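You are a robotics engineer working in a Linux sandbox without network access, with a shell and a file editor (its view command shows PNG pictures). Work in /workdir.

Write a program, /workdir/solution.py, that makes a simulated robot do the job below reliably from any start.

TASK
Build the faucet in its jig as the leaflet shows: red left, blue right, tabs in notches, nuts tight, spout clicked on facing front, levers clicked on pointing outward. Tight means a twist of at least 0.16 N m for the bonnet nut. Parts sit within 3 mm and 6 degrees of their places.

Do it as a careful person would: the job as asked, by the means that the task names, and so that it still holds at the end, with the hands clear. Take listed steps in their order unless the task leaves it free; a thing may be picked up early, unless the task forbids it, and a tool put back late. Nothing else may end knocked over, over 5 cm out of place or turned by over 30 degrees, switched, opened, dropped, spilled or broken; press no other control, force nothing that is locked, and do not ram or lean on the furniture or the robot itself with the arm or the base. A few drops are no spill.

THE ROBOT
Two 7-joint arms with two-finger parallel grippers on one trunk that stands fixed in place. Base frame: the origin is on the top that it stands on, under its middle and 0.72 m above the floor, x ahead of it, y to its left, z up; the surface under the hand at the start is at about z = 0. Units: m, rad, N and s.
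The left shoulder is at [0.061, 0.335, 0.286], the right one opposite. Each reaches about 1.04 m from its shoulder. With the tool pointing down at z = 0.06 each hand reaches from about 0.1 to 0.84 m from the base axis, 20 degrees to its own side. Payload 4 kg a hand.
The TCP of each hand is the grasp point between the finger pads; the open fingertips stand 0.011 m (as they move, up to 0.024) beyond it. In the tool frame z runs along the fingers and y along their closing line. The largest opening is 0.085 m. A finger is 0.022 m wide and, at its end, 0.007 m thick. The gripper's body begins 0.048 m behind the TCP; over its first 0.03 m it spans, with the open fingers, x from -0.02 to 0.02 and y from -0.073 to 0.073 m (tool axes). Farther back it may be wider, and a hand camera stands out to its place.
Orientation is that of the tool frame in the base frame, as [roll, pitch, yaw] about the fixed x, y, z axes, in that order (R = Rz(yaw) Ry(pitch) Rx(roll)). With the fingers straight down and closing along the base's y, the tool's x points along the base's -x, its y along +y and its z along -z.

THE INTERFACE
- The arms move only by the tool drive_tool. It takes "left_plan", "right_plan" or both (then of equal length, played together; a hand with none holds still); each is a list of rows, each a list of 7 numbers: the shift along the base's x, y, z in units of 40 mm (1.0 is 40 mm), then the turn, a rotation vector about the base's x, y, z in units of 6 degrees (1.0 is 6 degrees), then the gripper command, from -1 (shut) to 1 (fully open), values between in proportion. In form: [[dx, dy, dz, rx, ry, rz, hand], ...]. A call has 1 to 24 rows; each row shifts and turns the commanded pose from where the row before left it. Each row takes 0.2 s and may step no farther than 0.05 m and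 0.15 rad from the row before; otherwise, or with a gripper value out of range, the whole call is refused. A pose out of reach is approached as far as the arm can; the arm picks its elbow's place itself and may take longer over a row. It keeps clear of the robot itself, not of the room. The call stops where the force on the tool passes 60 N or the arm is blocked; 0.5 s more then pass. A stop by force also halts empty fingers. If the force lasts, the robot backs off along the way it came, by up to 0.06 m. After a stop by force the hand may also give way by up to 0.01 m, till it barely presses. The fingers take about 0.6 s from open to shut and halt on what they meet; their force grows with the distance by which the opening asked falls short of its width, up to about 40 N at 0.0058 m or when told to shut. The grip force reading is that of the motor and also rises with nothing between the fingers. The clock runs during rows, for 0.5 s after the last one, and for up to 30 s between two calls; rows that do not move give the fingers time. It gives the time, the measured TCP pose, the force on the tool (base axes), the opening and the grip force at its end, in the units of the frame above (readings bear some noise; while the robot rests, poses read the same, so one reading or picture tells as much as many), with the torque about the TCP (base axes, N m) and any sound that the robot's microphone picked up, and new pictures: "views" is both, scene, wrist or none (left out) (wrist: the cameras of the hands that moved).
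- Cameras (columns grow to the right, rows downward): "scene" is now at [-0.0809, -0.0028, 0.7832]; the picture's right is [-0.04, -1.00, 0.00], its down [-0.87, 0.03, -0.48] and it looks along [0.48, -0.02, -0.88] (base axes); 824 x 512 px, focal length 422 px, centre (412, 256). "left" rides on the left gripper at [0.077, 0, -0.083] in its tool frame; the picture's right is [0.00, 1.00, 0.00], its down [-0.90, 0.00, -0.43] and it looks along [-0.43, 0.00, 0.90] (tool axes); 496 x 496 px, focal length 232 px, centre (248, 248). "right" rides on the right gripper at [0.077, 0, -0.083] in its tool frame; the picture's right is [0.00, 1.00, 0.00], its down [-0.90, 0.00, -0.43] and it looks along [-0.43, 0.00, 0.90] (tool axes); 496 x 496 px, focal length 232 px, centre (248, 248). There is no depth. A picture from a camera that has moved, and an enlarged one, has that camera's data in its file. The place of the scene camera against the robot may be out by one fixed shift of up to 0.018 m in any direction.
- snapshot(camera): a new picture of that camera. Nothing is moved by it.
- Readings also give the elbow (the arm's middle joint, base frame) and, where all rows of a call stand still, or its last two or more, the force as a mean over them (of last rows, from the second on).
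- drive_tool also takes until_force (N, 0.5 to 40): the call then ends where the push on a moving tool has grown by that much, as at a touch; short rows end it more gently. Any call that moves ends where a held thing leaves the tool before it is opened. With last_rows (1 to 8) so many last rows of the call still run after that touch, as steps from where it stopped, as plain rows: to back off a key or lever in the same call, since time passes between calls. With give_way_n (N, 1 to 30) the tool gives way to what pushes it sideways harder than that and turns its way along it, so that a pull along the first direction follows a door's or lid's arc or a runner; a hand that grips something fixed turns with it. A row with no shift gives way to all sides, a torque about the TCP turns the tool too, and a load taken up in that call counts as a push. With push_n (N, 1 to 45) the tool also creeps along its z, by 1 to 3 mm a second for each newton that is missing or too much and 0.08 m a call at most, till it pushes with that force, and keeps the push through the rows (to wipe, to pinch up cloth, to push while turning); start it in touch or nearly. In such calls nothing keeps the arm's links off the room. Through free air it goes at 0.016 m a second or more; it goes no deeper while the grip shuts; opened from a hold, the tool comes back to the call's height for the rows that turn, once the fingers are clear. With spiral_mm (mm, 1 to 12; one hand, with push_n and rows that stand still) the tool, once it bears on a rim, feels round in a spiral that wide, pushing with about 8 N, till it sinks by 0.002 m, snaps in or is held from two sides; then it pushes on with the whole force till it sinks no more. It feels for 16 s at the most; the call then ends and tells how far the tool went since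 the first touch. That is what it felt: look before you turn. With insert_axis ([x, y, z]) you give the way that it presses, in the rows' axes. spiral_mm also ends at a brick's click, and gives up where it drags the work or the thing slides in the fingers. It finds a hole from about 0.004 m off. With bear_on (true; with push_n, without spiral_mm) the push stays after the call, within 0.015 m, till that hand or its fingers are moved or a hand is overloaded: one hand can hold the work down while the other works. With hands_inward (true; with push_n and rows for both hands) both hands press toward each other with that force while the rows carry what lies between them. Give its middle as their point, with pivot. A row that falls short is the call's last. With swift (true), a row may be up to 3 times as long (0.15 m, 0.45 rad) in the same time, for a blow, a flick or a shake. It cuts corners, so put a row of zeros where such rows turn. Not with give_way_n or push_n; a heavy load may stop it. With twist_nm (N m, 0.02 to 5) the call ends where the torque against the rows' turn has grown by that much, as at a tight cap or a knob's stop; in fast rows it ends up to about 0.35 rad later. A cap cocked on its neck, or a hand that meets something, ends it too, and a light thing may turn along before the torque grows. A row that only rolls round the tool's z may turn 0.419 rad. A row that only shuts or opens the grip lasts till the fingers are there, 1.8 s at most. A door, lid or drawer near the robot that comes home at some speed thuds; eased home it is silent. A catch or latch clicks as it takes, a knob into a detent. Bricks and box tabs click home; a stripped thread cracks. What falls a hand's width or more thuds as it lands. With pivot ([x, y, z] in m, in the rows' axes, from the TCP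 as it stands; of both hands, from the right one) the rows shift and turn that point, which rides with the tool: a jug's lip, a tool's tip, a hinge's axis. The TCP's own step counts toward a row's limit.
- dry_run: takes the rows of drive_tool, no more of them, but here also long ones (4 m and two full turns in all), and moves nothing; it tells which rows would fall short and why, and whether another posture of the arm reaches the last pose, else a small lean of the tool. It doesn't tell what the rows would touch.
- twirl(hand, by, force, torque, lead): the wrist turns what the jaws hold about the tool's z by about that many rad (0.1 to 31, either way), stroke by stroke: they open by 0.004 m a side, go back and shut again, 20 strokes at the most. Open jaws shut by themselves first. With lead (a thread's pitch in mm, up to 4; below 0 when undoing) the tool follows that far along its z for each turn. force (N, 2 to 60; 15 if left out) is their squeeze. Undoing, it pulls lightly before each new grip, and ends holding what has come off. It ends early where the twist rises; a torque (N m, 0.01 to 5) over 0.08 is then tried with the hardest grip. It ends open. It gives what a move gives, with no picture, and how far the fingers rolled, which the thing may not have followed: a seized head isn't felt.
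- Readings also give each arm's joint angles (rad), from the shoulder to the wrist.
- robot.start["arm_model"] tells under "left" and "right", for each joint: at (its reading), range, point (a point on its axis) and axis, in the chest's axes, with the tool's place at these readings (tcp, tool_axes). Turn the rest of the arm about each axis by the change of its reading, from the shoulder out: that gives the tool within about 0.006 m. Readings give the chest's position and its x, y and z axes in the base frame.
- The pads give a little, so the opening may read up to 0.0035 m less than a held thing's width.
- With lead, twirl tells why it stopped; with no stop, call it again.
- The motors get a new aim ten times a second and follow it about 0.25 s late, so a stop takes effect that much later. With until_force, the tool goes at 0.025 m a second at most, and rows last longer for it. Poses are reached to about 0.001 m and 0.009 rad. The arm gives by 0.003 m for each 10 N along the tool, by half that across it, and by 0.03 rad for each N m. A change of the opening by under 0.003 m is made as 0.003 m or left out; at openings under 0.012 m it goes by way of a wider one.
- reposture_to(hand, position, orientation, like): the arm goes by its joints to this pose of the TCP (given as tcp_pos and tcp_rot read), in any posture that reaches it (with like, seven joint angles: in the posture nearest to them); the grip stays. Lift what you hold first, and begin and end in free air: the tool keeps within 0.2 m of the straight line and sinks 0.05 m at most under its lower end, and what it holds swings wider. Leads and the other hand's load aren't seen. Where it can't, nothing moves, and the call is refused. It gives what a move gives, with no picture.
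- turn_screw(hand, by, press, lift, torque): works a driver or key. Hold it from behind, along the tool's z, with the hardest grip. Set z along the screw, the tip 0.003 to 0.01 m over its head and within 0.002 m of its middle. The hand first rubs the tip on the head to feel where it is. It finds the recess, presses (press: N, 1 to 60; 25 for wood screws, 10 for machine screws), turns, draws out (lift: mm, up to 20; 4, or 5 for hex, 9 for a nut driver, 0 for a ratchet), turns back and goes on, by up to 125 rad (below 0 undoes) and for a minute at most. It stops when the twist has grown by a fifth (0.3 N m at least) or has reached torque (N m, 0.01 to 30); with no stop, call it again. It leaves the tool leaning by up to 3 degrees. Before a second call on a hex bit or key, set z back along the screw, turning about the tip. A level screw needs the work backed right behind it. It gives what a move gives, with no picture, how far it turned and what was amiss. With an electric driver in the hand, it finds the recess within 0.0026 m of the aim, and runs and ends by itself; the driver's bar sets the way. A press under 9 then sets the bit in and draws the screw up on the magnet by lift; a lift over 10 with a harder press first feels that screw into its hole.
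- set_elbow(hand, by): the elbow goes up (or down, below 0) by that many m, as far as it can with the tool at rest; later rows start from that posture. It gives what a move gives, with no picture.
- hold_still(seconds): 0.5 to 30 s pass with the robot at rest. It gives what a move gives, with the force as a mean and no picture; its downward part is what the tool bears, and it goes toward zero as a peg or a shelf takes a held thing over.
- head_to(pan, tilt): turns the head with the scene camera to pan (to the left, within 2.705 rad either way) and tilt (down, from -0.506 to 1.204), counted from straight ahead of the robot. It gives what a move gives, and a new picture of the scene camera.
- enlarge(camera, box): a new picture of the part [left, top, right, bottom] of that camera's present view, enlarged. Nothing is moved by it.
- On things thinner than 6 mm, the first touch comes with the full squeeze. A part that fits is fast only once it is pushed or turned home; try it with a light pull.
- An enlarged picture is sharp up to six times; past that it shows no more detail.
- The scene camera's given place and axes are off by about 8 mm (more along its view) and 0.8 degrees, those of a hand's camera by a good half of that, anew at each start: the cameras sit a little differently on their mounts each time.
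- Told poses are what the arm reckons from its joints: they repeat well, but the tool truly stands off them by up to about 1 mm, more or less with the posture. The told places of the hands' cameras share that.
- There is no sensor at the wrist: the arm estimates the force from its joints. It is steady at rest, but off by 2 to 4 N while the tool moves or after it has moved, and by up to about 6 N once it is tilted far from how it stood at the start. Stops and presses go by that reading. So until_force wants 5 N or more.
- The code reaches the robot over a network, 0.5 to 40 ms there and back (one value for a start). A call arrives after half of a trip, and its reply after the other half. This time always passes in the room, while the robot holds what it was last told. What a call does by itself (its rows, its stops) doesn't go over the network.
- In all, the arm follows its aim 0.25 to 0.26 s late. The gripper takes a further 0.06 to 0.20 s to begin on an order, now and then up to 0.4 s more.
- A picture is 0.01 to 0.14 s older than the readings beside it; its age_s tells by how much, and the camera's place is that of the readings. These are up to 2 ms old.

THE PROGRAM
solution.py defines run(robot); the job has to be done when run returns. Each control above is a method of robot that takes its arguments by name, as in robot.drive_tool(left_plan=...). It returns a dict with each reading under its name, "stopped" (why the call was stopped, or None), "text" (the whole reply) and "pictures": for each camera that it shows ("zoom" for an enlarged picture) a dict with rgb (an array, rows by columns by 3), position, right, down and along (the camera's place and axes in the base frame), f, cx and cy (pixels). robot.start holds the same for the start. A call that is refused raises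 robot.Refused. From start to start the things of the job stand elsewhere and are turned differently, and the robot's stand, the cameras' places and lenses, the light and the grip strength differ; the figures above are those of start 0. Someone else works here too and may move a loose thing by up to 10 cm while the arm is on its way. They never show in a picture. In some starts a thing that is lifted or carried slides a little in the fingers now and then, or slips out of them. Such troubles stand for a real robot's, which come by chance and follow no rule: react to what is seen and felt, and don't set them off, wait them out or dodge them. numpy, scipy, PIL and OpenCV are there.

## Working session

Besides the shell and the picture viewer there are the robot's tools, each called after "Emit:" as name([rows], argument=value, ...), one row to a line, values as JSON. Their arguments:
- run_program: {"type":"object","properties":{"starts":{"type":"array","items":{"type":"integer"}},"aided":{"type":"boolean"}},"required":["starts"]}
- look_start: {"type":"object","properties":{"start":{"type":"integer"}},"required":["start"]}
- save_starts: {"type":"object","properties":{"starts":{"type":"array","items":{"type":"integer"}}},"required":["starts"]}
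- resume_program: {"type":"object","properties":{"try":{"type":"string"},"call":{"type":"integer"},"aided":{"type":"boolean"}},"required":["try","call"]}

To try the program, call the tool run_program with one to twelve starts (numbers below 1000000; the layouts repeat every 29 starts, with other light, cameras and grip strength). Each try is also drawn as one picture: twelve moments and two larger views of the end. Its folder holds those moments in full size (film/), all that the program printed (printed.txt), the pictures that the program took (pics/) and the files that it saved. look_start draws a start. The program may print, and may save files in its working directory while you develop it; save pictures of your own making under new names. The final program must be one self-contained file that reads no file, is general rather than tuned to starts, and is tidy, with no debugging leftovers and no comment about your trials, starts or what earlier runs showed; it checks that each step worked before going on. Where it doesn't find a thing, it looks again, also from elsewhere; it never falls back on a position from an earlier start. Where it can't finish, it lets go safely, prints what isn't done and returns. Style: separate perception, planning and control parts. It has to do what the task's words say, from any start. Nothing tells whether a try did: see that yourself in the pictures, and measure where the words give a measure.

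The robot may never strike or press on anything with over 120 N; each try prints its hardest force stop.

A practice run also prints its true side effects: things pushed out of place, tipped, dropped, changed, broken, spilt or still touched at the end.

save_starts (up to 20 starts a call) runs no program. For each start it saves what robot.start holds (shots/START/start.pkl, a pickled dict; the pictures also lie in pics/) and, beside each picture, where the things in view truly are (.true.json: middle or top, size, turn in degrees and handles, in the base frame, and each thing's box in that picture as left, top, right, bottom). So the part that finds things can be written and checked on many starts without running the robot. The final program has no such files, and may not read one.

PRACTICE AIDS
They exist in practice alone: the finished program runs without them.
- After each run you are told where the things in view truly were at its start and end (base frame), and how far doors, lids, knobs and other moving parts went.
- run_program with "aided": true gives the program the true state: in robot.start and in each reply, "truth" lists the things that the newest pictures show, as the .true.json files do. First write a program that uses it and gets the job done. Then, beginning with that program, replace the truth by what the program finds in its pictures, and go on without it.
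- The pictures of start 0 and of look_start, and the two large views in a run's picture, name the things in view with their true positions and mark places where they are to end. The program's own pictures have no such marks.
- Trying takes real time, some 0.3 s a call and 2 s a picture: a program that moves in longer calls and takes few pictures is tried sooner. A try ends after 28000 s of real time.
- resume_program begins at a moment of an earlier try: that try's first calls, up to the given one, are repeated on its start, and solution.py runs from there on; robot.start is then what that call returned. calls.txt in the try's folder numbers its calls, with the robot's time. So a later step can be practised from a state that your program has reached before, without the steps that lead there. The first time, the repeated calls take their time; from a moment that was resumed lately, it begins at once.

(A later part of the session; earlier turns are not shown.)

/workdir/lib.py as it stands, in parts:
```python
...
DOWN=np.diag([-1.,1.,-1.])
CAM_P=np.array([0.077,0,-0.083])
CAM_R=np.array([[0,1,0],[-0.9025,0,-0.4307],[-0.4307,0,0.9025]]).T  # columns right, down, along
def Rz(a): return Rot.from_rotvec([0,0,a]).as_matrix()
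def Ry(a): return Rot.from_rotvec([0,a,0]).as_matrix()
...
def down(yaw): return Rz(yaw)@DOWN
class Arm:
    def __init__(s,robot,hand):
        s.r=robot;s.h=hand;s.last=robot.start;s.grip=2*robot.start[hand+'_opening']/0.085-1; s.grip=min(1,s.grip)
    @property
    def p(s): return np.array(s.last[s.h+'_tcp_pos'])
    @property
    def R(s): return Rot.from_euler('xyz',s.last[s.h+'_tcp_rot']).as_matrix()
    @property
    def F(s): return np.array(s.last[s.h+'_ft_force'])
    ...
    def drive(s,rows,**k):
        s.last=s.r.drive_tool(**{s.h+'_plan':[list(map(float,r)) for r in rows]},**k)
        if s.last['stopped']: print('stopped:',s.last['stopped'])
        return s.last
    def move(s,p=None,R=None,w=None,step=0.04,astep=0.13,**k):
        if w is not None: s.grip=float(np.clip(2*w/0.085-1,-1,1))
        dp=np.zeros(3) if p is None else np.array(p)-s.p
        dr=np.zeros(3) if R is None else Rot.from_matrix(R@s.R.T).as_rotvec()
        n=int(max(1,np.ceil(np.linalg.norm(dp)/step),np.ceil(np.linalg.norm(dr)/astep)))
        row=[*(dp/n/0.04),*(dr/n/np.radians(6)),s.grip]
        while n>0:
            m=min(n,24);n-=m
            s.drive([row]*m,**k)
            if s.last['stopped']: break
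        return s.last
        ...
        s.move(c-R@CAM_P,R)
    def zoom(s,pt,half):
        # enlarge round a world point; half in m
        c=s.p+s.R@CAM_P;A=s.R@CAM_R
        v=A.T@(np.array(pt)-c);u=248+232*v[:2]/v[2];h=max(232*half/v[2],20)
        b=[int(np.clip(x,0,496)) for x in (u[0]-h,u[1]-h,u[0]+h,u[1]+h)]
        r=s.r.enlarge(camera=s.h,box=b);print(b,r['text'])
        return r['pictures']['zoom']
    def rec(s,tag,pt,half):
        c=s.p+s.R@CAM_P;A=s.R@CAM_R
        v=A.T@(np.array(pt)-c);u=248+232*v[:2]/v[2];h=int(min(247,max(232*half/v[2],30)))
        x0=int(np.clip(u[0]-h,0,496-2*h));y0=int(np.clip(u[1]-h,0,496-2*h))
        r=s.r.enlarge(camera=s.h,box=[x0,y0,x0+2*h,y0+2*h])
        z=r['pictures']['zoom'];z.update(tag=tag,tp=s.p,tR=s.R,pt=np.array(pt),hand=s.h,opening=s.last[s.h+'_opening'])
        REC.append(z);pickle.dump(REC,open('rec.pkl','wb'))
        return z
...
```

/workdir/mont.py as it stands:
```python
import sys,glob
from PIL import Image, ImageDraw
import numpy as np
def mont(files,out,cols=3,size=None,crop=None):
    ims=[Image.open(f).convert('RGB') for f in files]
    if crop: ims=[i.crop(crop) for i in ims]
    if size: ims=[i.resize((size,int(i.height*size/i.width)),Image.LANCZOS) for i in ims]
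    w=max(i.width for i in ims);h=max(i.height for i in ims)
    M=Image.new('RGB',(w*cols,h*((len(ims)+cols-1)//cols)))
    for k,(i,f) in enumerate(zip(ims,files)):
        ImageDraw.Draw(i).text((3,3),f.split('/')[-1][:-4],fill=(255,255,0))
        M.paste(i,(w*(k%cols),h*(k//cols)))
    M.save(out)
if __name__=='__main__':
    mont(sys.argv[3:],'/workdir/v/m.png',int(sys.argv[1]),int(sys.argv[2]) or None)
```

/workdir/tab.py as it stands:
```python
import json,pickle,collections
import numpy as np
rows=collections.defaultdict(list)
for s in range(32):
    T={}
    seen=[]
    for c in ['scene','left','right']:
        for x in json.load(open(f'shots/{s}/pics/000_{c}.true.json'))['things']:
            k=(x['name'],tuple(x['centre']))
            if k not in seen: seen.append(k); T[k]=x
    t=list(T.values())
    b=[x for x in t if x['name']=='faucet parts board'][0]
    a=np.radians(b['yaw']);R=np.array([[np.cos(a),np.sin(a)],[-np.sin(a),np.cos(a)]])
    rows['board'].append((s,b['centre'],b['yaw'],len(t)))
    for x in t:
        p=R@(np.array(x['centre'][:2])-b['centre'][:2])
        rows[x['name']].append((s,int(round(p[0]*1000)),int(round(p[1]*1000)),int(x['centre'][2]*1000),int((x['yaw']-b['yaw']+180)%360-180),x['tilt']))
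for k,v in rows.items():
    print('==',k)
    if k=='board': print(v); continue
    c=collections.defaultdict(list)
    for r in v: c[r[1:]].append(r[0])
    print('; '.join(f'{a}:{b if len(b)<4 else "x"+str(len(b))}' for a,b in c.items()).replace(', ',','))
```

Emit:
run_program(starts=[1], aided=true)

```text
start 1: the program ran to its end; ended at 50 s after 61 calls; force stops 0; side effects: none; picture: runs/006_start1/film.png
truly, at the start (base frame, m): red valve cartridge middle [0.667, 0.112, 0.042], turned -25.0 degrees; packing ring middle [0.63, 0.082, 0.022], turned 180.0 degrees; handle bell middle [0.265, 0.077, 0.035], turned 180.0 degrees; blue valve cartridge middle [0.564, 0.17, 0.03], turned 106.0 degrees; packing ring middle [0.63, 0.017, 0.022], turned 180.0 degrees; handle bell middle [0.265, -0.008, 0.035], turned 180.0 degrees; spout collar middle [0.538, -0.033, 0.023], turned 106.0 degrees; lift rod middle [0.64, -0.053, 0.051], turned -180.0 degrees; bonnet nut middle [0.713, 0.091, 0.02], turned 19.0 degrees; red dot lever middle [0.135, 0.053, 0.024], turned 90.0 degrees; bonnet nut middle [0.695, 0.012, 0.02], turned 180.0 degrees; blue dot lever middle [0.195, 0.053, 0.024], turned -90.0 degrees; gooseneck spout middle [0.415, -0.058, 0.082], turned -90.0 degrees; faucet body middle [0.42, 0.062, 0.06], turned 180.0 degrees; leaflet middle [0.406, -0.274, 0.133], turned -180.0 degrees; faucet parts board middle [0.42, -0.008, 0.036], turned 180.0 degrees
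truly, at the end (base frame, m): red valve cartridge middle [0.667, 0.112, 0.042], turned -25.0 degrees; packing ring middle [0.63, 0.082, 0.022], turned 180.0 degrees; handle bell middle [0.265, 0.077, 0.035], turned 180.0 degrees; blue valve cartridge middle [0.564, 0.17, 0.03], turned 106.0 degrees; packing ring middle [0.63, 0.017, 0.022], turned 180.0 degrees; handle bell middle [0.265, -0.008, 0.035], turned 180.0 degrees; spout collar middle [0.538, -0.033, 0.023], turned 106.0 degrees; lift rod middle [0.64, -0.053, 0.051], turned -180.0 degrees; bonnet nut middle [0.713, 0.091, 0.02], turned 19.0 degrees; red dot lever middle [0.135, 0.053, 0.024], turned 90.0 degrees; bonnet nut middle [0.695, 0.012, 0.02], turned 180.0 degrees; blue dot lever middle [0.195, 0.053, 0.024], turned -90.0 degrees; gooseneck spout middle [0.415, -0.058, 0.082], turned -90.0 degrees; faucet body middle [0.42, 0.062, 0.06], turned 180.0 degrees; faucet parts board middle [0.42, -0.008, 0.036], turned 180.0 degrees; leaflet middle [0.406, -0.274, 0.133], turned -180.0 degrees
```

```bash
cd /workdir
f=(runs/006_start1/pics/*zoom.png); python3 mont.py 5 300 ${f[@]:0:10}
```

```text
(no output)
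```

View /workdir/v/m.png

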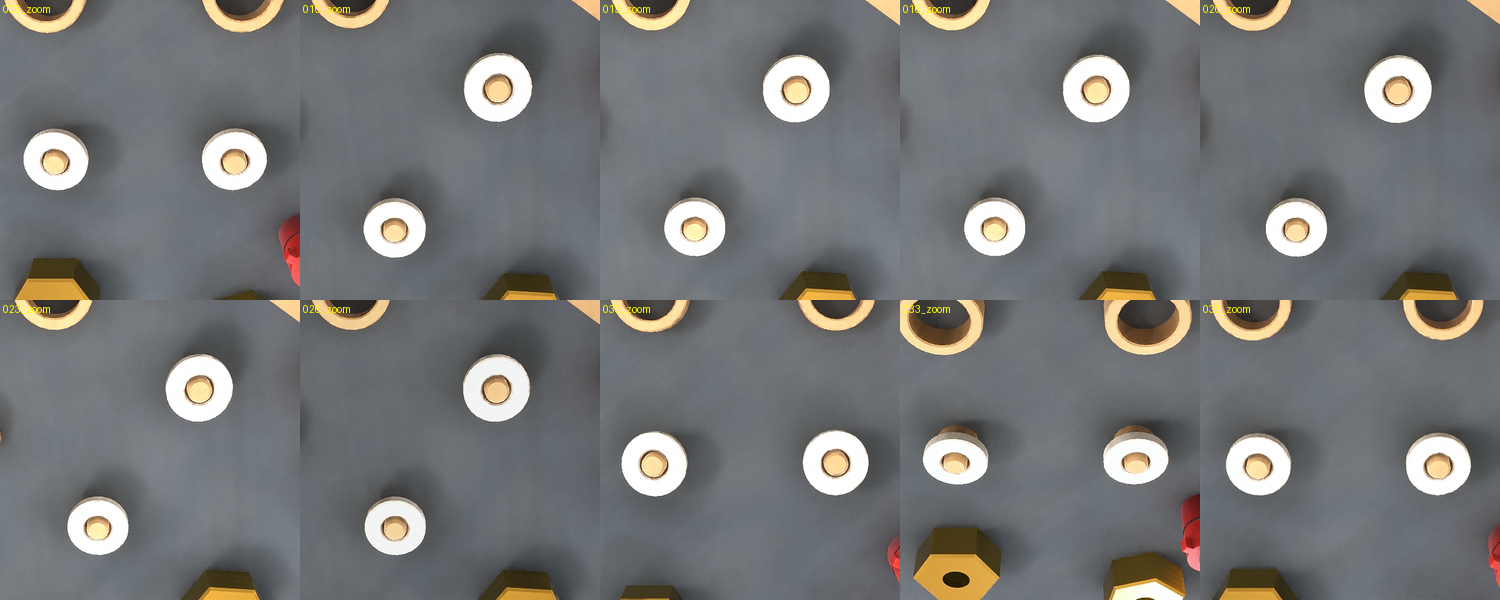

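```bash
cd /workdir; cat > meas.py <<'E'
import pickle,numpy as np,cv2
from scipy.optimize import least_squares
from scipy.spatial.transform import Rotation as Rot
from scipy import ndimage as ndi
def cam(z,d):
    A=np.array([z['right'],z['down'],z['along']]).T
    return z['position']+A@d[:3], A@Rot.from_rotvec(d[3:]).as_matrix()
def proj(z,d,P):
    c,A=cam(z,d);v=(P-c)@A
    return z['f']*v[...,:2]/v[...,2:]+[z['cx']-.5,z['cy']-.5]
def back(z,d,uv,h):
    c,A=cam(z,d);r=np.c_[(uv-[z['cx']-.5,z['cy']-.5])/z['f'],np.ones(len(uv))]@A.T
    return c+r*((h-c[2])/r[:,2:])
def calib(R):
    obs=[]
    for z in R:
        if z['tag']!='cal': continue
        g=z['rgb'].min(2).astype(float)
        thr=0.88*np.percentile(g,98.5)
        cs,_=cv2.findContours((cv2.resize(g,None,fx=4,fy=4,interpolation=cv2.INTER_CUBIC)>thr).astype('u1'),cv2.RETR_EXTERNAL,cv2.CHAIN_APPROX_NONE)
        for c in sorted(cs,key=cv2.contourArea)[-2:]:
            uv=(c[::12,0]+.5)/4-.5
            P=back(z,np.zeros(6),uv,0.024).mean(0)
            obs.append((z,uv,int(P[1]>0.05)))
    def res(x):
        out=[]
        for z,uv,k in obs:
            P=back(z,x[:6],uv,x[10]);out.append((np.linalg.norm(P[:,:2]-x[6+2*k:8+2*k],axis=1)-x[11])*1000)
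        return np.concatenate(out)
    s=least_squares(res,[0]*6+[.63,.017,.63,.082,.024,.0115],x_scale=1e-3,loss='soft_l1',f_scale=.2)
    print(np.round(s.x*1000,2),np.std(s.fun))
    for z,uv,k in obs:
        P=back(z,s.x[:6],uv,s.x[10]);f=least_squares(lambda c:np.linalg.norm(P[:,:2]-c[:2],axis=1)-c[2],[*s.x[6+2*k:8+2*k],.01]).x
        print(k,np.round((f-[*s.x[6+2*k:8+2*k],0])*1000,2),end=';')
    return s.x[:6]
def rect(z,d,pt,half,zr,ang=None,S=10):
    # rectify on the vertical plane through pt, facing camera
    c,A=cam(z,d)
    if ang is None: ang=np.arctan2(*(np.array(pt[:2])-c[:2])[::-1])-np.pi/2
    e=np.array([np.cos(ang),np.sin(ang),0])
    xs=np.arange(-half*S,half*S)/S/1000;zs=np.arange(zr[1]*S,zr[0]*S,-1)/S/1000
    P=np.array([pt[0],pt[1],0])+xs[None,:,None]*e+zs[:,None,None]*[0,0,1]
    uv=proj(z,d,P).astype('f4');im=cv2.remap(z['rgb'],uv[...,0],uv[...,1],cv2.INTER_CUBIC)
    im=(255*(im/255.)**0.7).astype('u1')
    st=5 if S>=8 else 10
    for x in range(-(half//st)*st,half,st):
        u=int((x+half)*S);im[::3,u]=(0,255,0);cv2.putText(im,str(x),(u+1,10),0,.35,(255,255,0))
    for h in range(-(-zr[0]//st)*st+st,zr[1],st):
        v=int((zr[1]-h)*S);im[v,::3]=(0,255,0);cv2.putText(im,str(h),(1,v-1),0,.35,(255,255,0))
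    print('elev',np.degrees(np.arctan2(c[2]-np.mean(zr)/1000,np.linalg.norm(c[:2]-pt[:2]))).round(1),'dist',np.linalg.norm(c[:2]-pt[:2]).round(3))
    return im
def save(ims,f='v/m.png'):
    h=max(i.shape[0] for i in ims)
    cv2.imwrite(f,np.hstack([np.pad(i,((0,h-i.shape[0]),(0,2),(0,0))) for i in ims])[...,::-1])
if __name__=='__main__':
    R=pickle.load(open('runs/006_start1/rec.pkl','rb'));d=calib(R);np.save('d1.npy',d)
    for z in R: print(z['tag'],np.round(np.degrees(Rot.from_matrix(z['tR']).as_euler('xyz')),0),z['tp'],z['f'])
E
python3 meas.py
```

```text
[  0.79  -3.74   1.19   7.92   1.09   3.17 629.73  16.75 629.76  81.87
  23.13  11.54] 0.16056643305271837
0 [-0.15  0.08 11.57];1 [-1.600e-01 -1.000e-02  1.161e+01];0 [ 0.14 -0.06 11.52];1 [ 0.06 -0.05 11.52];0 [ 0.03  0.04 11.6 ];1 [-1.000e-02  2.000e-02  1.155e+01];0 [2.000e-02 1.000e-02 1.159e+01];1 [-1.000e-02 -0.000e+00  1.155e+01];0 [ 0.05  0.03 11.5 ];1 [ 0.04  0.06 11.5 ];0 [-0.08 -0.09 11.56];1 [-1.100e-01 -1.000e-02  1.158e+01];0 [-2.000e-02  1.000e-02  1.153e+01];1 [-0.06 -0.04 11.46];0 [ 0.2  -0.18 11.51];1 [ 0.18 -0.14 11.54];0 [ 0.09  0.1  11.51];1 [ 0.13  0.15 11.55];1 [-0.07 -0.12 11.48];0 [-1.900e-01 -1.000e-02  1.147e+01];cal [-180.   -0. -180.] [0.6139 0.0496 0.1392] 991.4
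cal [-180.    0.  124.] [0.6131 0.0551 0.1873] 1197.9
cal [-180.    0.  124.] [0.6132 0.0551 0.1863] 1173.5
cal [-180.    0.  124.] [0.6132 0.0551 0.1863] 1173.5
cal [-180.    0.  124.] [0.6133 0.0563 0.1853] 1173.5
cal [-180.    0.  124.] [0.6133 0.0572 0.1854] 1173.5
cal [-180.    0.  124.] [0.6132 0.0571 0.1852] 1173.5
cal [-180.  -13.  180.] [0.6393 0.0534 0.1821] 1197.9
cal [ 180.   20. -180.] [0.518  0.0504 0.1832] 1369.0
cal [-180.   -1.  180.] [0.5583 0.0504 0.2573] 1597.2
cart [180.   2. 110.] [0.5128 0.2074 0.2452] 1916.7
seat [-178.   15.  106.] [0.5005 0.2037 0.22  ] 1916.7
spigot [-178.   15.  106.] [0.5005 0.2037 0.22  ] 1916.7
body [-178.   15.  106.] [0.5005 0.2037 0.22  ] 766.7
spout [-178.   15.  106.] [0.5005 0.2037 0.22  ] 1064.8
guide [179.  40. 122.] [0.3702 0.1572 0.1757] 1796.9
nut [180.  41. 108.] [0.4981 0.1887 0.2089] 1916.7
ring [180.  41. 108.] [0.4981 0.1887 0.2089] 1916.7
rod [180.  41. 108.] [0.4981 0.1887 0.2089] 1916.7
collar [180.  41. 108.] [0.4981 0.1887 0.2089] 1916.7
holder [180.  41. 108.] [0.4981 0.1887 0.2089] 1916.7
bell [180.  43.  90.] [0.2651 0.2243 0.1303] 1916.7
lever [179.  38.  61.] [0.2695 0.1664 0.1807] 1691.2
levertop [180. -25.  90.] [0.1945 0.019  0.1654] 1402.4
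```

```bash
cd /workdir
python3 - <<'E'
import re
s=open('/workdir/lib.py').read()
a=s.index('    def move(');b=s.index('    def zoom(')
new='''    def move(s,p=None,yaw=None,pitch=None,w=None,step=0.04,astep=0.13,**k):
        if w is not None: s.grip=float(np.clip(2*w/0.085-1,-1,1))
        yaw=s.yaw if yaw is None else yaw; pitch=s.pitch if pitch is None else pitch
        dp=np.zeros(3) if p is None else np.array(p)-s.p
        n=int(max(1,np.ceil(np.linalg.norm(dp)/step),np.ceil(np.hypot(yaw-s.yaw,pitch-s.pitch)/astep)))
        rows=[];R=s.R
        for t in np.arange(1,n+1)/n:
            Rn=ori(s.yaw+t*(yaw-s.yaw),s.pitch+t*(pitch-s.pitch))
            rows.append([*(dp/n/0.04),*(Rot.from_matrix(Rn@R.T).as_rotvec()/np.radians(6)),s.grip]);R=Rn
        for i in range(0,n,24):
            s.drive(rows[i:i+24],**k)
            if s.last['stopped']: break
        s.yaw=yaw;s.pitch=pitch
        e=Rot.from_matrix(s.R@R.T).magnitude()
        if e>0.03 or (p is not None and np.linalg.norm(s.p-p)>0.004 and not s.last['stopped']): print('SHORT',p,np.degrees([yaw,pitch]),s.p,e,s.q,[l for l in s.last['text'].split('\\n') if ':' not in l or len(l)>95])
        return s.last
    def look(s,target,yaw,pitch,dist):
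        pitch=pitch-np.arcsin(0.4307)
        R=ori(yaw,pitch)
        c=np.array(target)-dist*(R@CAM_R[:,2])
        s.move(c-R@CAM_P,yaw,pitch)
'''
s=s[:a]+new+s[b:]
s=s.replace("class Arm:","def ori(yaw,pitch=0): return Rz(yaw)@Ry(-pitch)@DOWN\nclass Arm:").replace("s.r=robot;","s.yaw=0;s.pitch=0;s.r=robot;")
open('/workdir/lib.py','w').write(s)
E
cat > solution.py <<'E'
import sys; sys.path.insert(0,'/workdir')
from lib import *
np.set_printoptions(precision=4,suppress=True,linewidth=150)
def run(robot):
    L=Arm(robot,'left');R=Arm(robot,'right')
    R.move([0.35,-0.4,0.42])
    d=np.radians
    tgt=[0.63,0.05,0.024]
    L.move([0.6,0.1,0.3])
    for yaw,pitch,dist in [(0,25,0.22),(0,0,0.25),(0,45,0.3),(0,25,0.35),(60,25,0.22),(120,25,0.22),(180,25,0.22),(240,25,0.22),(240,45,0.25)]:
        L.move(yaw=d(yaw),pitch=0,p=[L.p[0],L.p[1],max(L.p[2],0.2)])
        L.look(tgt,d(yaw),d(pitch),dist)
        L.rec('cal',tgt,0.055);print(yaw,pitch,L.q)
    L.move([0.5,0.25,0.25],d(240),0)
    def side(tag,pt,half,yaw=250,pitch=70,dist=0.25):
        L.move(p=[L.p[0],L.p[1],0.25])
        L.look(pt,d(yaw),d(pitch),dist);print(tag,L.q)
        L.rec(tag,pt,half)
    side('cart',[0.564,0.17,0.03],0.04)
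    side('seat',[0.471,0.062,0.075],0.03,pitch=80)
    L.rec('spigot',[0.42,0.062,0.085],0.03)
    L.rec('spout',[0.415,-0.058,0.082],0.085)
    side('guide',[0.42,0.05,0.085],0.035,yaw=225,pitch=70)
    side('nut',[0.713,0.091,0.02],0.025,yaw=260,pitch=65,dist=0.3)
    L.rec('ring',[0.63,0.082,0.02],0.02)
    L.rec('rod',[0.64,-0.053,0.051],0.05)
    L.rec('collar',[0.538,-0.033,0.023],0.025)
    L.rec('holder',[0.57,0.082,0.02],0.02)
    side('bell',[0.265,0.077,0.035],0.033,yaw=250,pitch=68,dist=0.28)
    side('lever',[0.195,0.053,0.024],0.045,yaw=215,pitch=60,dist=0.25)
    L.move([0.4,0.2,0.25],d(180),0)
    for p in ([0.45,0.15,0.2],[0.452,0.15,0.2],[0.452,0.151,0.2],[0.3,0.1,0.18]):
        for i in range(3):
            L.move(p);print(p,(L.p-p)*1000,np.degrees(Rot.from_matrix(L.R@ori(L.yaw).T).as_rotvec()),L.F,L.last['time_s'])
E
```

```text
(no output)
```

Emit:
run_program(starts=[1])

```text
start 1: the program crashed; ended at 11 s after 10 calls; force stops 0; side effects: none; picture: runs/007_start1/film.png
truly, at the start (base frame, m): red valve cartridge middle [0.667, 0.112, 0.042], turned -25.0 degrees; packing ring middle [0.63, 0.082, 0.022], turned 180.0 degrees; handle bell middle [0.265, 0.077, 0.035], turned 180.0 degrees; blue valve cartridge middle [0.564, 0.17, 0.03], turned 106.0 degrees; packing ring middle [0.63, 0.017, 0.022], turned 180.0 degrees; handle bell middle [0.265, -0.008, 0.035], turned 180.0 degrees; spout collar middle [0.538, -0.033, 0.023], turned 106.0 degrees; lift rod middle [0.64, -0.053, 0.051], turned -180.0 degrees; bonnet nut middle [0.713, 0.091, 0.02], turned 19.0 degrees; red dot lever middle [0.135, 0.053, 0.024], turned 90.0 degrees; bonnet nut middle [0.695, 0.012, 0.02], turned 180.0 degrees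; blue dot lever middle [0.195, 0.053, 0.024], turned -90.0 degrees; gooseneck spout middle [0.415, -0.058, 0.082], turned -90.0 degrees; faucet body middle [0.42, 0.062, 0.06], turned 180.0 degrees; leaflet middle [0.406, -0.274, 0.133], turned -180.0 degrees; faucet parts board middle [0.42, -0.008, 0.036], turned 180.0 degrees
truly, at the end (base frame, m): red valve cartridge middle [0.667, 0.112, 0.042], turned -25.0 degrees; packing ring middle [0.63, 0.082, 0.022], turned 180.0 degrees; handle bell middle [0.265, 0.077, 0.035], turned 180.0 degrees; blue valve cartridge middle [0.564, 0.17, 0.03], turned 106.0 degrees; packing ring middle [0.63, 0.017, 0.022], turned 180.0 degrees; handle bell middle [0.265, -0.008, 0.035], turned 180.0 degrees; spout collar middle [0.538, -0.033, 0.023], turned 106.0 degrees; lift rod middle [0.64, -0.053, 0.051], turned -180.0 degrees; bonnet nut middle [0.713, 0.091, 0.02], turned 19.0 degrees; red dot lever middle [0.135, 0.053, 0.024], turned 90.0 degrees; bonnet nut middle [0.695, 0.012, 0.02], turned 180.0 degrees; blue dot lever middle [0.195, 0.053, 0.024], turned -90.0 degrees; gooseneck spout middle [0.415, -0.058, 0.082], turned -90.0 degrees; faucet body middle [0.42, 0.062, 0.06], turned 180.0 degrees; faucet parts board middle [0.42, -0.008, 0.036], turned 180.0 degrees; leaflet middle [0.406, -0.274, 0.133], turned -180.0 degrees
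0 25 [ 0.243  0.949 -0.557  1.012  0.464  1.292  2.414]
SHORT [0.6637 0.05   0.1659] [  0.    -25.512] [0.6394 0.0504 0.182 ] 0.21727344256336897 [ 0.387  1.276 -0.536  0.086  0.419  1.997  2.674] ['left hand out of reach, approached as far as the arm can: row 3 (row 3: joint 4, 6 at its end (1 is at the shoulder); short by 0.015 m and 0.105 rad)']
0 0 [ 0.387  1.276 -0.536  0.086  0.419  1.997  2.674]
SHORT [np.float64(0.6394), np.float64(0.0504), 0.2] [0. 0.] [0.6394 0.0503 0.1821] 0.22800583338060507 [ 0.387  1.274 -0.536  0.087  0.419  1.997  2.674] ['left hand out of reach, approached as far as the arm can: row 1 (row 1: joint 4, 6 at its end (1 is at the shoulder); short by 0.004 m and 0.105 rad)']
Traceback (most recent call last):
  File "solution.py", line 12, in run
    L.look(tgt,d(yaw),d(pitch),dist)
    ~~~~~~^^^^^^^^^^^^^^^^^^^^^^^^^^
  File "/workdir/lib.py", line 46, in look
    s.move(c-R@CAM_P,yaw,pitch)
    ~~~~~~^^^^^^^^^^^^^^^^^^^^^
  File "/workdir/lib.py", line 36, in move
    s.drive(rows[i:i+24],**k)
    ~~~~~~~^^^^^^^^^^^^^^^^^^
  File "/workdir/lib.py", line 23, in drive
    s.last=s.r.drive_tool(**{s.h+'_plan':[list(map(float,r)) for r in rows]},**k)
           ~~~~~~~~~~~~~~^^^^^^^^^^^^^^^^^^^^^^^^^^^^^^^^^^^^^^^^^^^^^^^^^^^^^^^^
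Refused: row 1 steps farther than a row can; nothing moved
```

```bash
cd /workdir
sed -i 's/(0,0,0.25),(0,45/(0,45/; s/(0,25,0.35),(60/(0,25,0.32),(60/; s/(120,25,0.22),(180,25,0.22),(240,25,0.22),(240,45,0.25)/(110,25,0.22),(150,10,0.22),(240,10,0.22),(260,25,0.22),(260,45,0.25)/' solution.py; sed -i 's/^    L.move(\[0.6,0.1,0.3\])/    L.move([0.55,0.1,0.25])\n    for rows in ([[1,0,0,0,0,0,1]],[[10,0,0,0,0,0,1]],[[0,0,0,0,0,-15,1],[0,0,-1,0,0,0,1]]):\n        r=robot.dry_run(left_plan=rows);print({k:v for k,v in r.items()})/' solution.py
```

```text
(no output)
```

Emit:
run_program(starts=[1], aided=true)

```text
start 1: the program ran to its end; ended at 74 s after 70 calls; force stops 0; side effects: none; picture: runs/008_start1/film.png
truly, at the start (base frame, m): red valve cartridge middle [0.667, 0.112, 0.042], turned -25.0 degrees; packing ring middle [0.63, 0.082, 0.022], turned 180.0 degrees; handle bell middle [0.265, 0.077, 0.035], turned 180.0 degrees; blue valve cartridge middle [0.564, 0.17, 0.03], turned 106.0 degrees; packing ring middle [0.63, 0.017, 0.022], turned 180.0 degrees; handle bell middle [0.265, -0.008, 0.035], turned 180.0 degrees; spout collar middle [0.538, -0.033, 0.023], turned 106.0 degrees; lift rod middle [0.64, -0.053, 0.051], turned -180.0 degrees; bonnet nut middle [0.713, 0.091, 0.02], turned 19.0 degrees; red dot lever middle [0.135, 0.053, 0.024], turned 90.0 degrees; bonnet nut middle [0.695, 0.012, 0.02], turned 180.0 degrees; blue dot lever middle [0.195, 0.053, 0.024], turned -90.0 degrees; gooseneck spout middle [0.415, -0.058, 0.082], turned -90.0 degrees; faucet body middle [0.42, 0.062, 0.06], turned 180.0 degrees; leaflet middle [0.406, -0.274, 0.133], turned -180.0 degrees; faucet parts board middle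 [0.42, -0.008, 0.036], turned 180.0 degrees
truly, at the end (base frame, m): red valve cartridge middle [0.667, 0.112, 0.042], turned -25.0 degrees; packing ring middle [0.63, 0.082, 0.022], turned 180.0 degrees; handle bell middle [0.265, 0.077, 0.035], turned 180.0 degrees; blue valve cartridge middle [0.564, 0.17, 0.03], turned 106.0 degrees; packing ring middle [0.63, 0.017, 0.022], turned 180.0 degrees; handle bell middle [0.265, -0.008, 0.035], turned 180.0 degrees; spout collar middle [0.538, -0.033, 0.023], turned 106.0 degrees; lift rod middle [0.64, -0.053, 0.051], turned -180.0 degrees; bonnet nut middle [0.713, 0.091, 0.02], turned 19.0 degrees; red dot lever middle [0.135, 0.053, 0.024], turned 90.0 degrees; bonnet nut middle [0.695, 0.012, 0.02], turned 180.0 degrees; blue dot lever middle [0.195, 0.053, 0.024], turned -90.0 degrees; gooseneck spout middle [0.415, -0.058, 0.082], turned -90.0 degrees; faucet body middle [0.42, 0.062, 0.06], turned 180.0 degrees; faucet parts board middle [0.42, -0.008, 0.036], turned 180.0 degrees; leaflet middle [0.406, -0.274, 0.133], turned -180.0 degrees
'foot_top_z': [0.016, 0.104]}, {'name': 'faucet parts board', 'centre': [0.42, -0.008, 0.036], 'size': [0.64, 0.27, 0.072], 'yaw': 180.0, 'tilt': 0, 'foot_top_z': [0.0, 0.072]}, {'name': 'leaflet', 'centre': [0.406, -0.274, 0.133], 'size': [0.42, 0.193, 0.265], 'yaw': -180.0, 'tilt': 0, 'foot_top_z': [0.0, 0.265]}], 'pictures': {}}
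0 25 [ 0.241  0.953 -0.559  1.005  0.457  1.3    2.419]
0 45 [ 0.374  0.524 -0.433  1.705  0.644  0.785  1.991]
0 25 [ 0.253  0.782 -0.559  1.04   0.382  1.419  2.407]
60 25 [ 0.358  0.939 -0.305  0.946  0.253  1.29   1.482]
110 25 [ 0.422  0.958 -0.129  0.876  0.101  1.307  0.702]
150 10 [ 0.429  0.705 -0.019  1.426 -0.017  0.742  0.091]
240 10 [ 0.812  0.965  0.524  0.962 -0.162  1.285 -1.494]
260 25 [ 0.621  0.93   0.466  0.984 -0.379  1.302 -1.62 ]
260 45 [ 0.312  0.869  0.323  1.114 -0.62   1.274 -1.279]
cart [-0.173  1.068  0.194  1.038 -0.759  1.616 -0.716]
seat [-0.112  0.92   0.117  1.468 -0.862  1.484 -0.59 ]
guide [ 0.119  0.904  0.11   1.199 -0.62   1.642 -0.665]
nut [-0.14   1.344  0.166  0.262 -0.822  1.773 -1.265]
SHORT [np.float64(0.7408), np.float64(0.2478), 0.25] [260.     39.488] [0.7383 0.2475 0.1998] 0.008557370555410088 [-0.154  1.347  0.251  0.023 -0.948  1.93  -1.443] ['left hand out of reach, approached as far as the arm can: row 2 (row 2: joint 4 at its end (1 is at the shoulder); short by 0.011 m and 0.0 rad)']
bell [-0.056  0.536  0.257  2.222 -0.801  1.098 -0.281]
lever [ 0.365  0.543  0.084  2.042 -0.581  1.051 -0.471]
[0.45, 0.15, 0.2] [0.4 0.7 1. ] [ 0.0233 -0.4011  0.0001] [ 1.6 -0.5 -3.6] 64.6
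[0.45, 0.15, 0.2] [-0.4 -0.3  0. ] [ 0.0233  0.1146 -0.    ] [ 0.5  0.1 -2.6] 65.3
[0.45, 0.15, 0.2] [ 0.6 -0.3 -0.1] [ 0.0233  0.1146 -0.    ] [ 1.6  0.4 -3.3] 66.8
[0.452, 0.15, 0.2] [-0.3 -0.3 -0.2] [ 0.0233  0.1146 -0.    ] [ 0.5  0.3 -3.4] 67.5
[0.452, 0.15, 0.2] [ 0.4 -0.2 -0.3] [ 0.0233  0.1146 -0.    ] [-0.6  0.7 -3.2] 68.3
[0.452, 0.15, 0.2] [-0.3  0.1  0.6] [ 0.0233 -0.5157  0.0001] [-0.5  0.7 -1.6] 69.0
[0.452, 0.151, 0.2] [ 0.4  0.1 -0.5] [-0.0233  0.1146  0.    ] [ 0.3 -0.6 -1.1] 69.7
[0.452, 0.151, 0.2] [-0.5  0.   0.5] [-0.0233  0.      0.    ] [-0.7 -0.2 -2.2] 70.4
[0.452, 0.151, 0.2] [ 0.5  0.2 -0.8] [-0.0233  0.1146  0.    ] [-0.7 -1.4 -1.4] 71.2
[0.3, 0.1, 0.18] [-0.7  0.7  1.1] [-0.0233  0.     -0.0573] [ 1.1  1.1 -2.1] 72.8
[0.3, 0.1, 0.18] [ 0.8 -0.4 -0.3] [-0.0233  0.1146  0.    ] [-0.7  0.4 -1.3] 73.6
[0.3, 0.1, 0.18] [-0.4 -0.5 -0.1] [-0.0233  0.1146  0.    ] [-0.1  1.  -2.3] 74.3
```

```bash
cd /workdir; grep -o "^{.\{0,520\}" runs/008_start1/printed.txt | sed "s/'truth.*//" ; cat > m2.py <<'E'
from meas import *
np.set_printoptions(precision=3,suppress=True)
R=pickle.load(open('runs/008_start1/rec.pkl','rb'));d=calib(R);np.save('d1.npy',d)
T={z['tag']:z for z in R}
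save([rect(T['cart'],d,T['cart']['pt'],17,(-5,66)),rect(T['seat'],d,T['seat']['pt'],20,(45,105)),rect(T['spigot'],d,T['spigot']['pt'],16,(55,112)),rect(T['guide'],d,[0.42,0.041,0],16,(55,112)),rect(T['rod'],d,T['rod']['pt'],14,(8,95))])
E
python3 m2.py
```

```text
{'stopped': None, 'text': 'every row is in reach', 'every row is in reach': '', 
{'stopped': None, 'text': 'left hand would fall short: row 1 (row 1: joint 4 at its end (1 is at the shoulder); short by 0.246 m and 0.0 rad; no clear posture reaches the last pose from here)', 'left hand would fall short': 'row 1 (row 1: joint 4 at its end (1 is at the shoulder); short by 0.246 m and 0.0 rad; no clear posture reaches the last pose from here)', 
{'stopped': None, 'text': 'left hand would fall short: row 1, 2 (row 1: joint 6, 7 at its end (1 is at the shoulder); short by 0.001 m and 0.401 rad; another posture of the arm reaches the last pose)', 'left hand would fall short': 'row 1, 2 (row 1: joint 6, 7 at its end (1 is at the shoulder); short by 0.001 m and 0.401 rad; another posture of the arm reaches the last pose)', 
[  1.92  -3.96   3.62   6.79  -3.13   2.52 629.99  16.79 630.04  81.38
  22.86  11.46] 0.24673471043464967
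0 [ 0.22  0.14 11.43];1 [ 0.17  0.07 11.41];0 [-0.36 -0.16 11.54];1 [-0.47 -0.26 11.63];0 [ 0.19 -0.01 11.49];1 [ 0.16  0.12 11.51];1 [-0.05 -0.17 11.44];0 [-0.12 -0.06 11.41];1 [ 0.17  0.06 11.5 ];0 [ 0.16  0.12 11.52];1 [-0.14 -0.2  11.45];0 [-0.05 -0.   11.48];0 [ 0.02  0.26 11.43];1 [ 0.05  0.23 11.41];0 [-0.04 -0.1  11.46];1 [-0.    0.04 11.43];0 [-0.06 -0.43 11.45];1 [-0.01 -0.17 11.34];elev 19.0 dist 0.232
elev 9.3 dist 0.243
elev 6.8 dist 0.265
elev 19.2 dist 0.239
elev 11.9 dist 0.427
```

View /workdir/v/m.png

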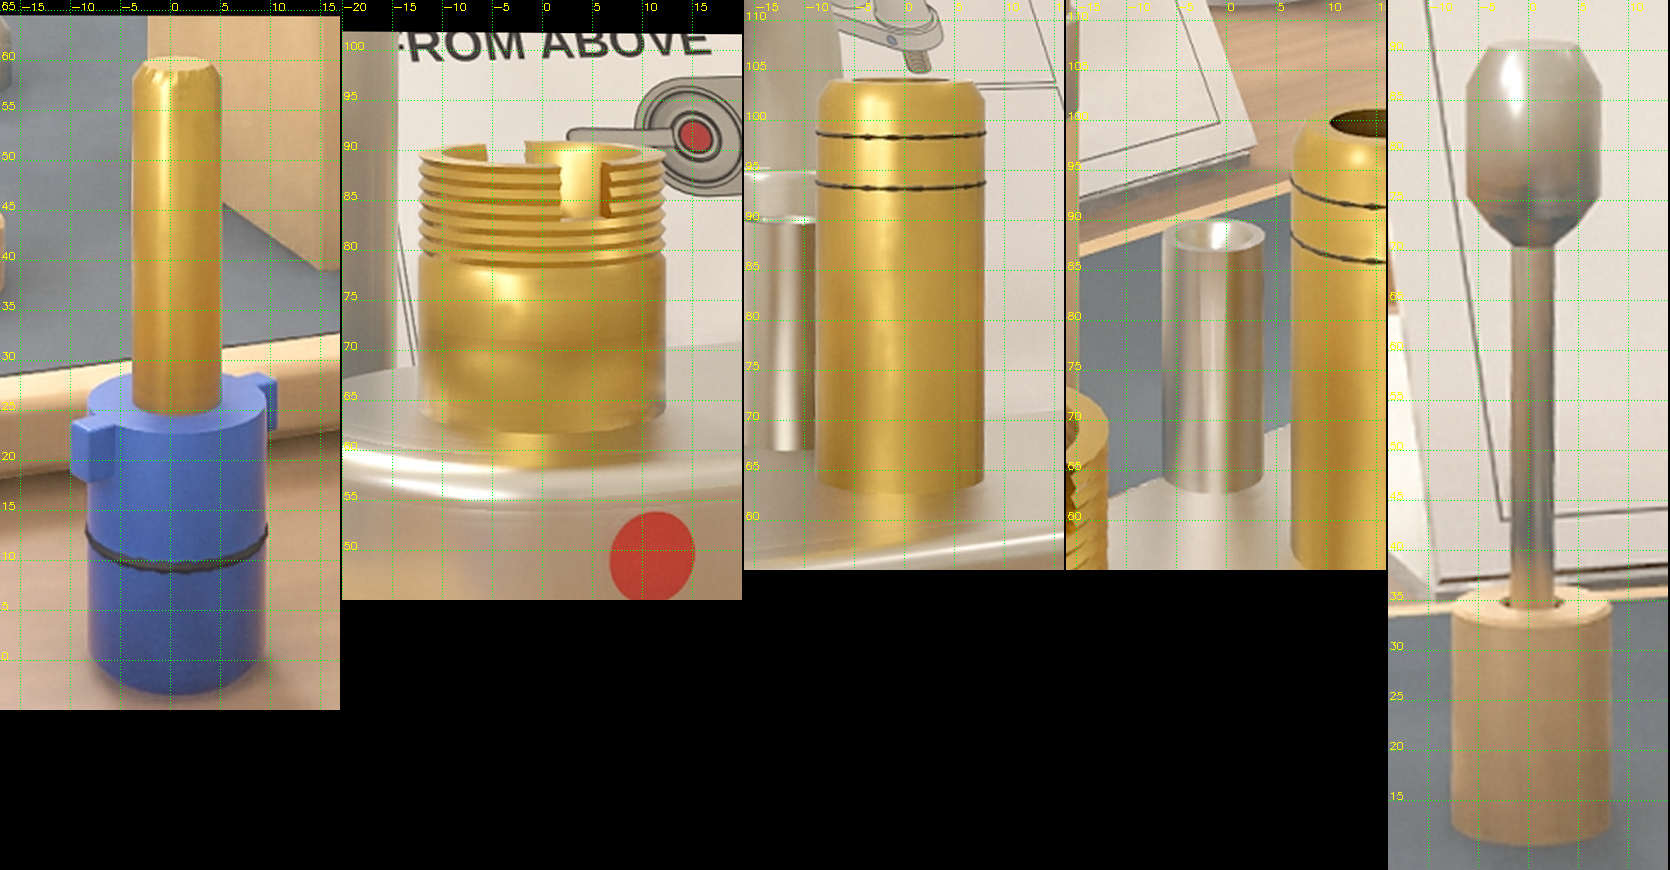

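```bash
cd /workdir; cat > m3.py <<'E'
from meas import *
R=pickle.load(open('runs/008_start1/rec.pkl','rb'));d=np.load('d1.npy')
T={z['tag']:z for z in R}
save([rect(T['nut'],d,T['nut']['pt'],22,(2,38)),rect(T['ring'],d,T['ring']['pt'],14,(2,38)),rect(T['collar'],d,T['collar']['pt'],20,(2,42)),rect(T['bell'],d,T['bell']['pt'],28,(2,66))],'v/m1.png')
save([rect(T['spout'],d,T['spout']['pt'],70,(0,165),ang=np.pi,S=5),rect(T['lever'],d,T['lever']['pt'],42,(0,50),ang=np.pi/2),rect(T['holder'],d,T['holder']['pt'],18,(2,38))])
E
python3 m3.py
```

```text
elev 24.2 dist 0.269
elev 21.7 dist 0.304
elev 14.8 dist 0.449
elev 21.6 dist 0.256
elev 5.0 dist 0.375
elev 29.0 dist 0.215
elev 19.9 dist 0.335
```

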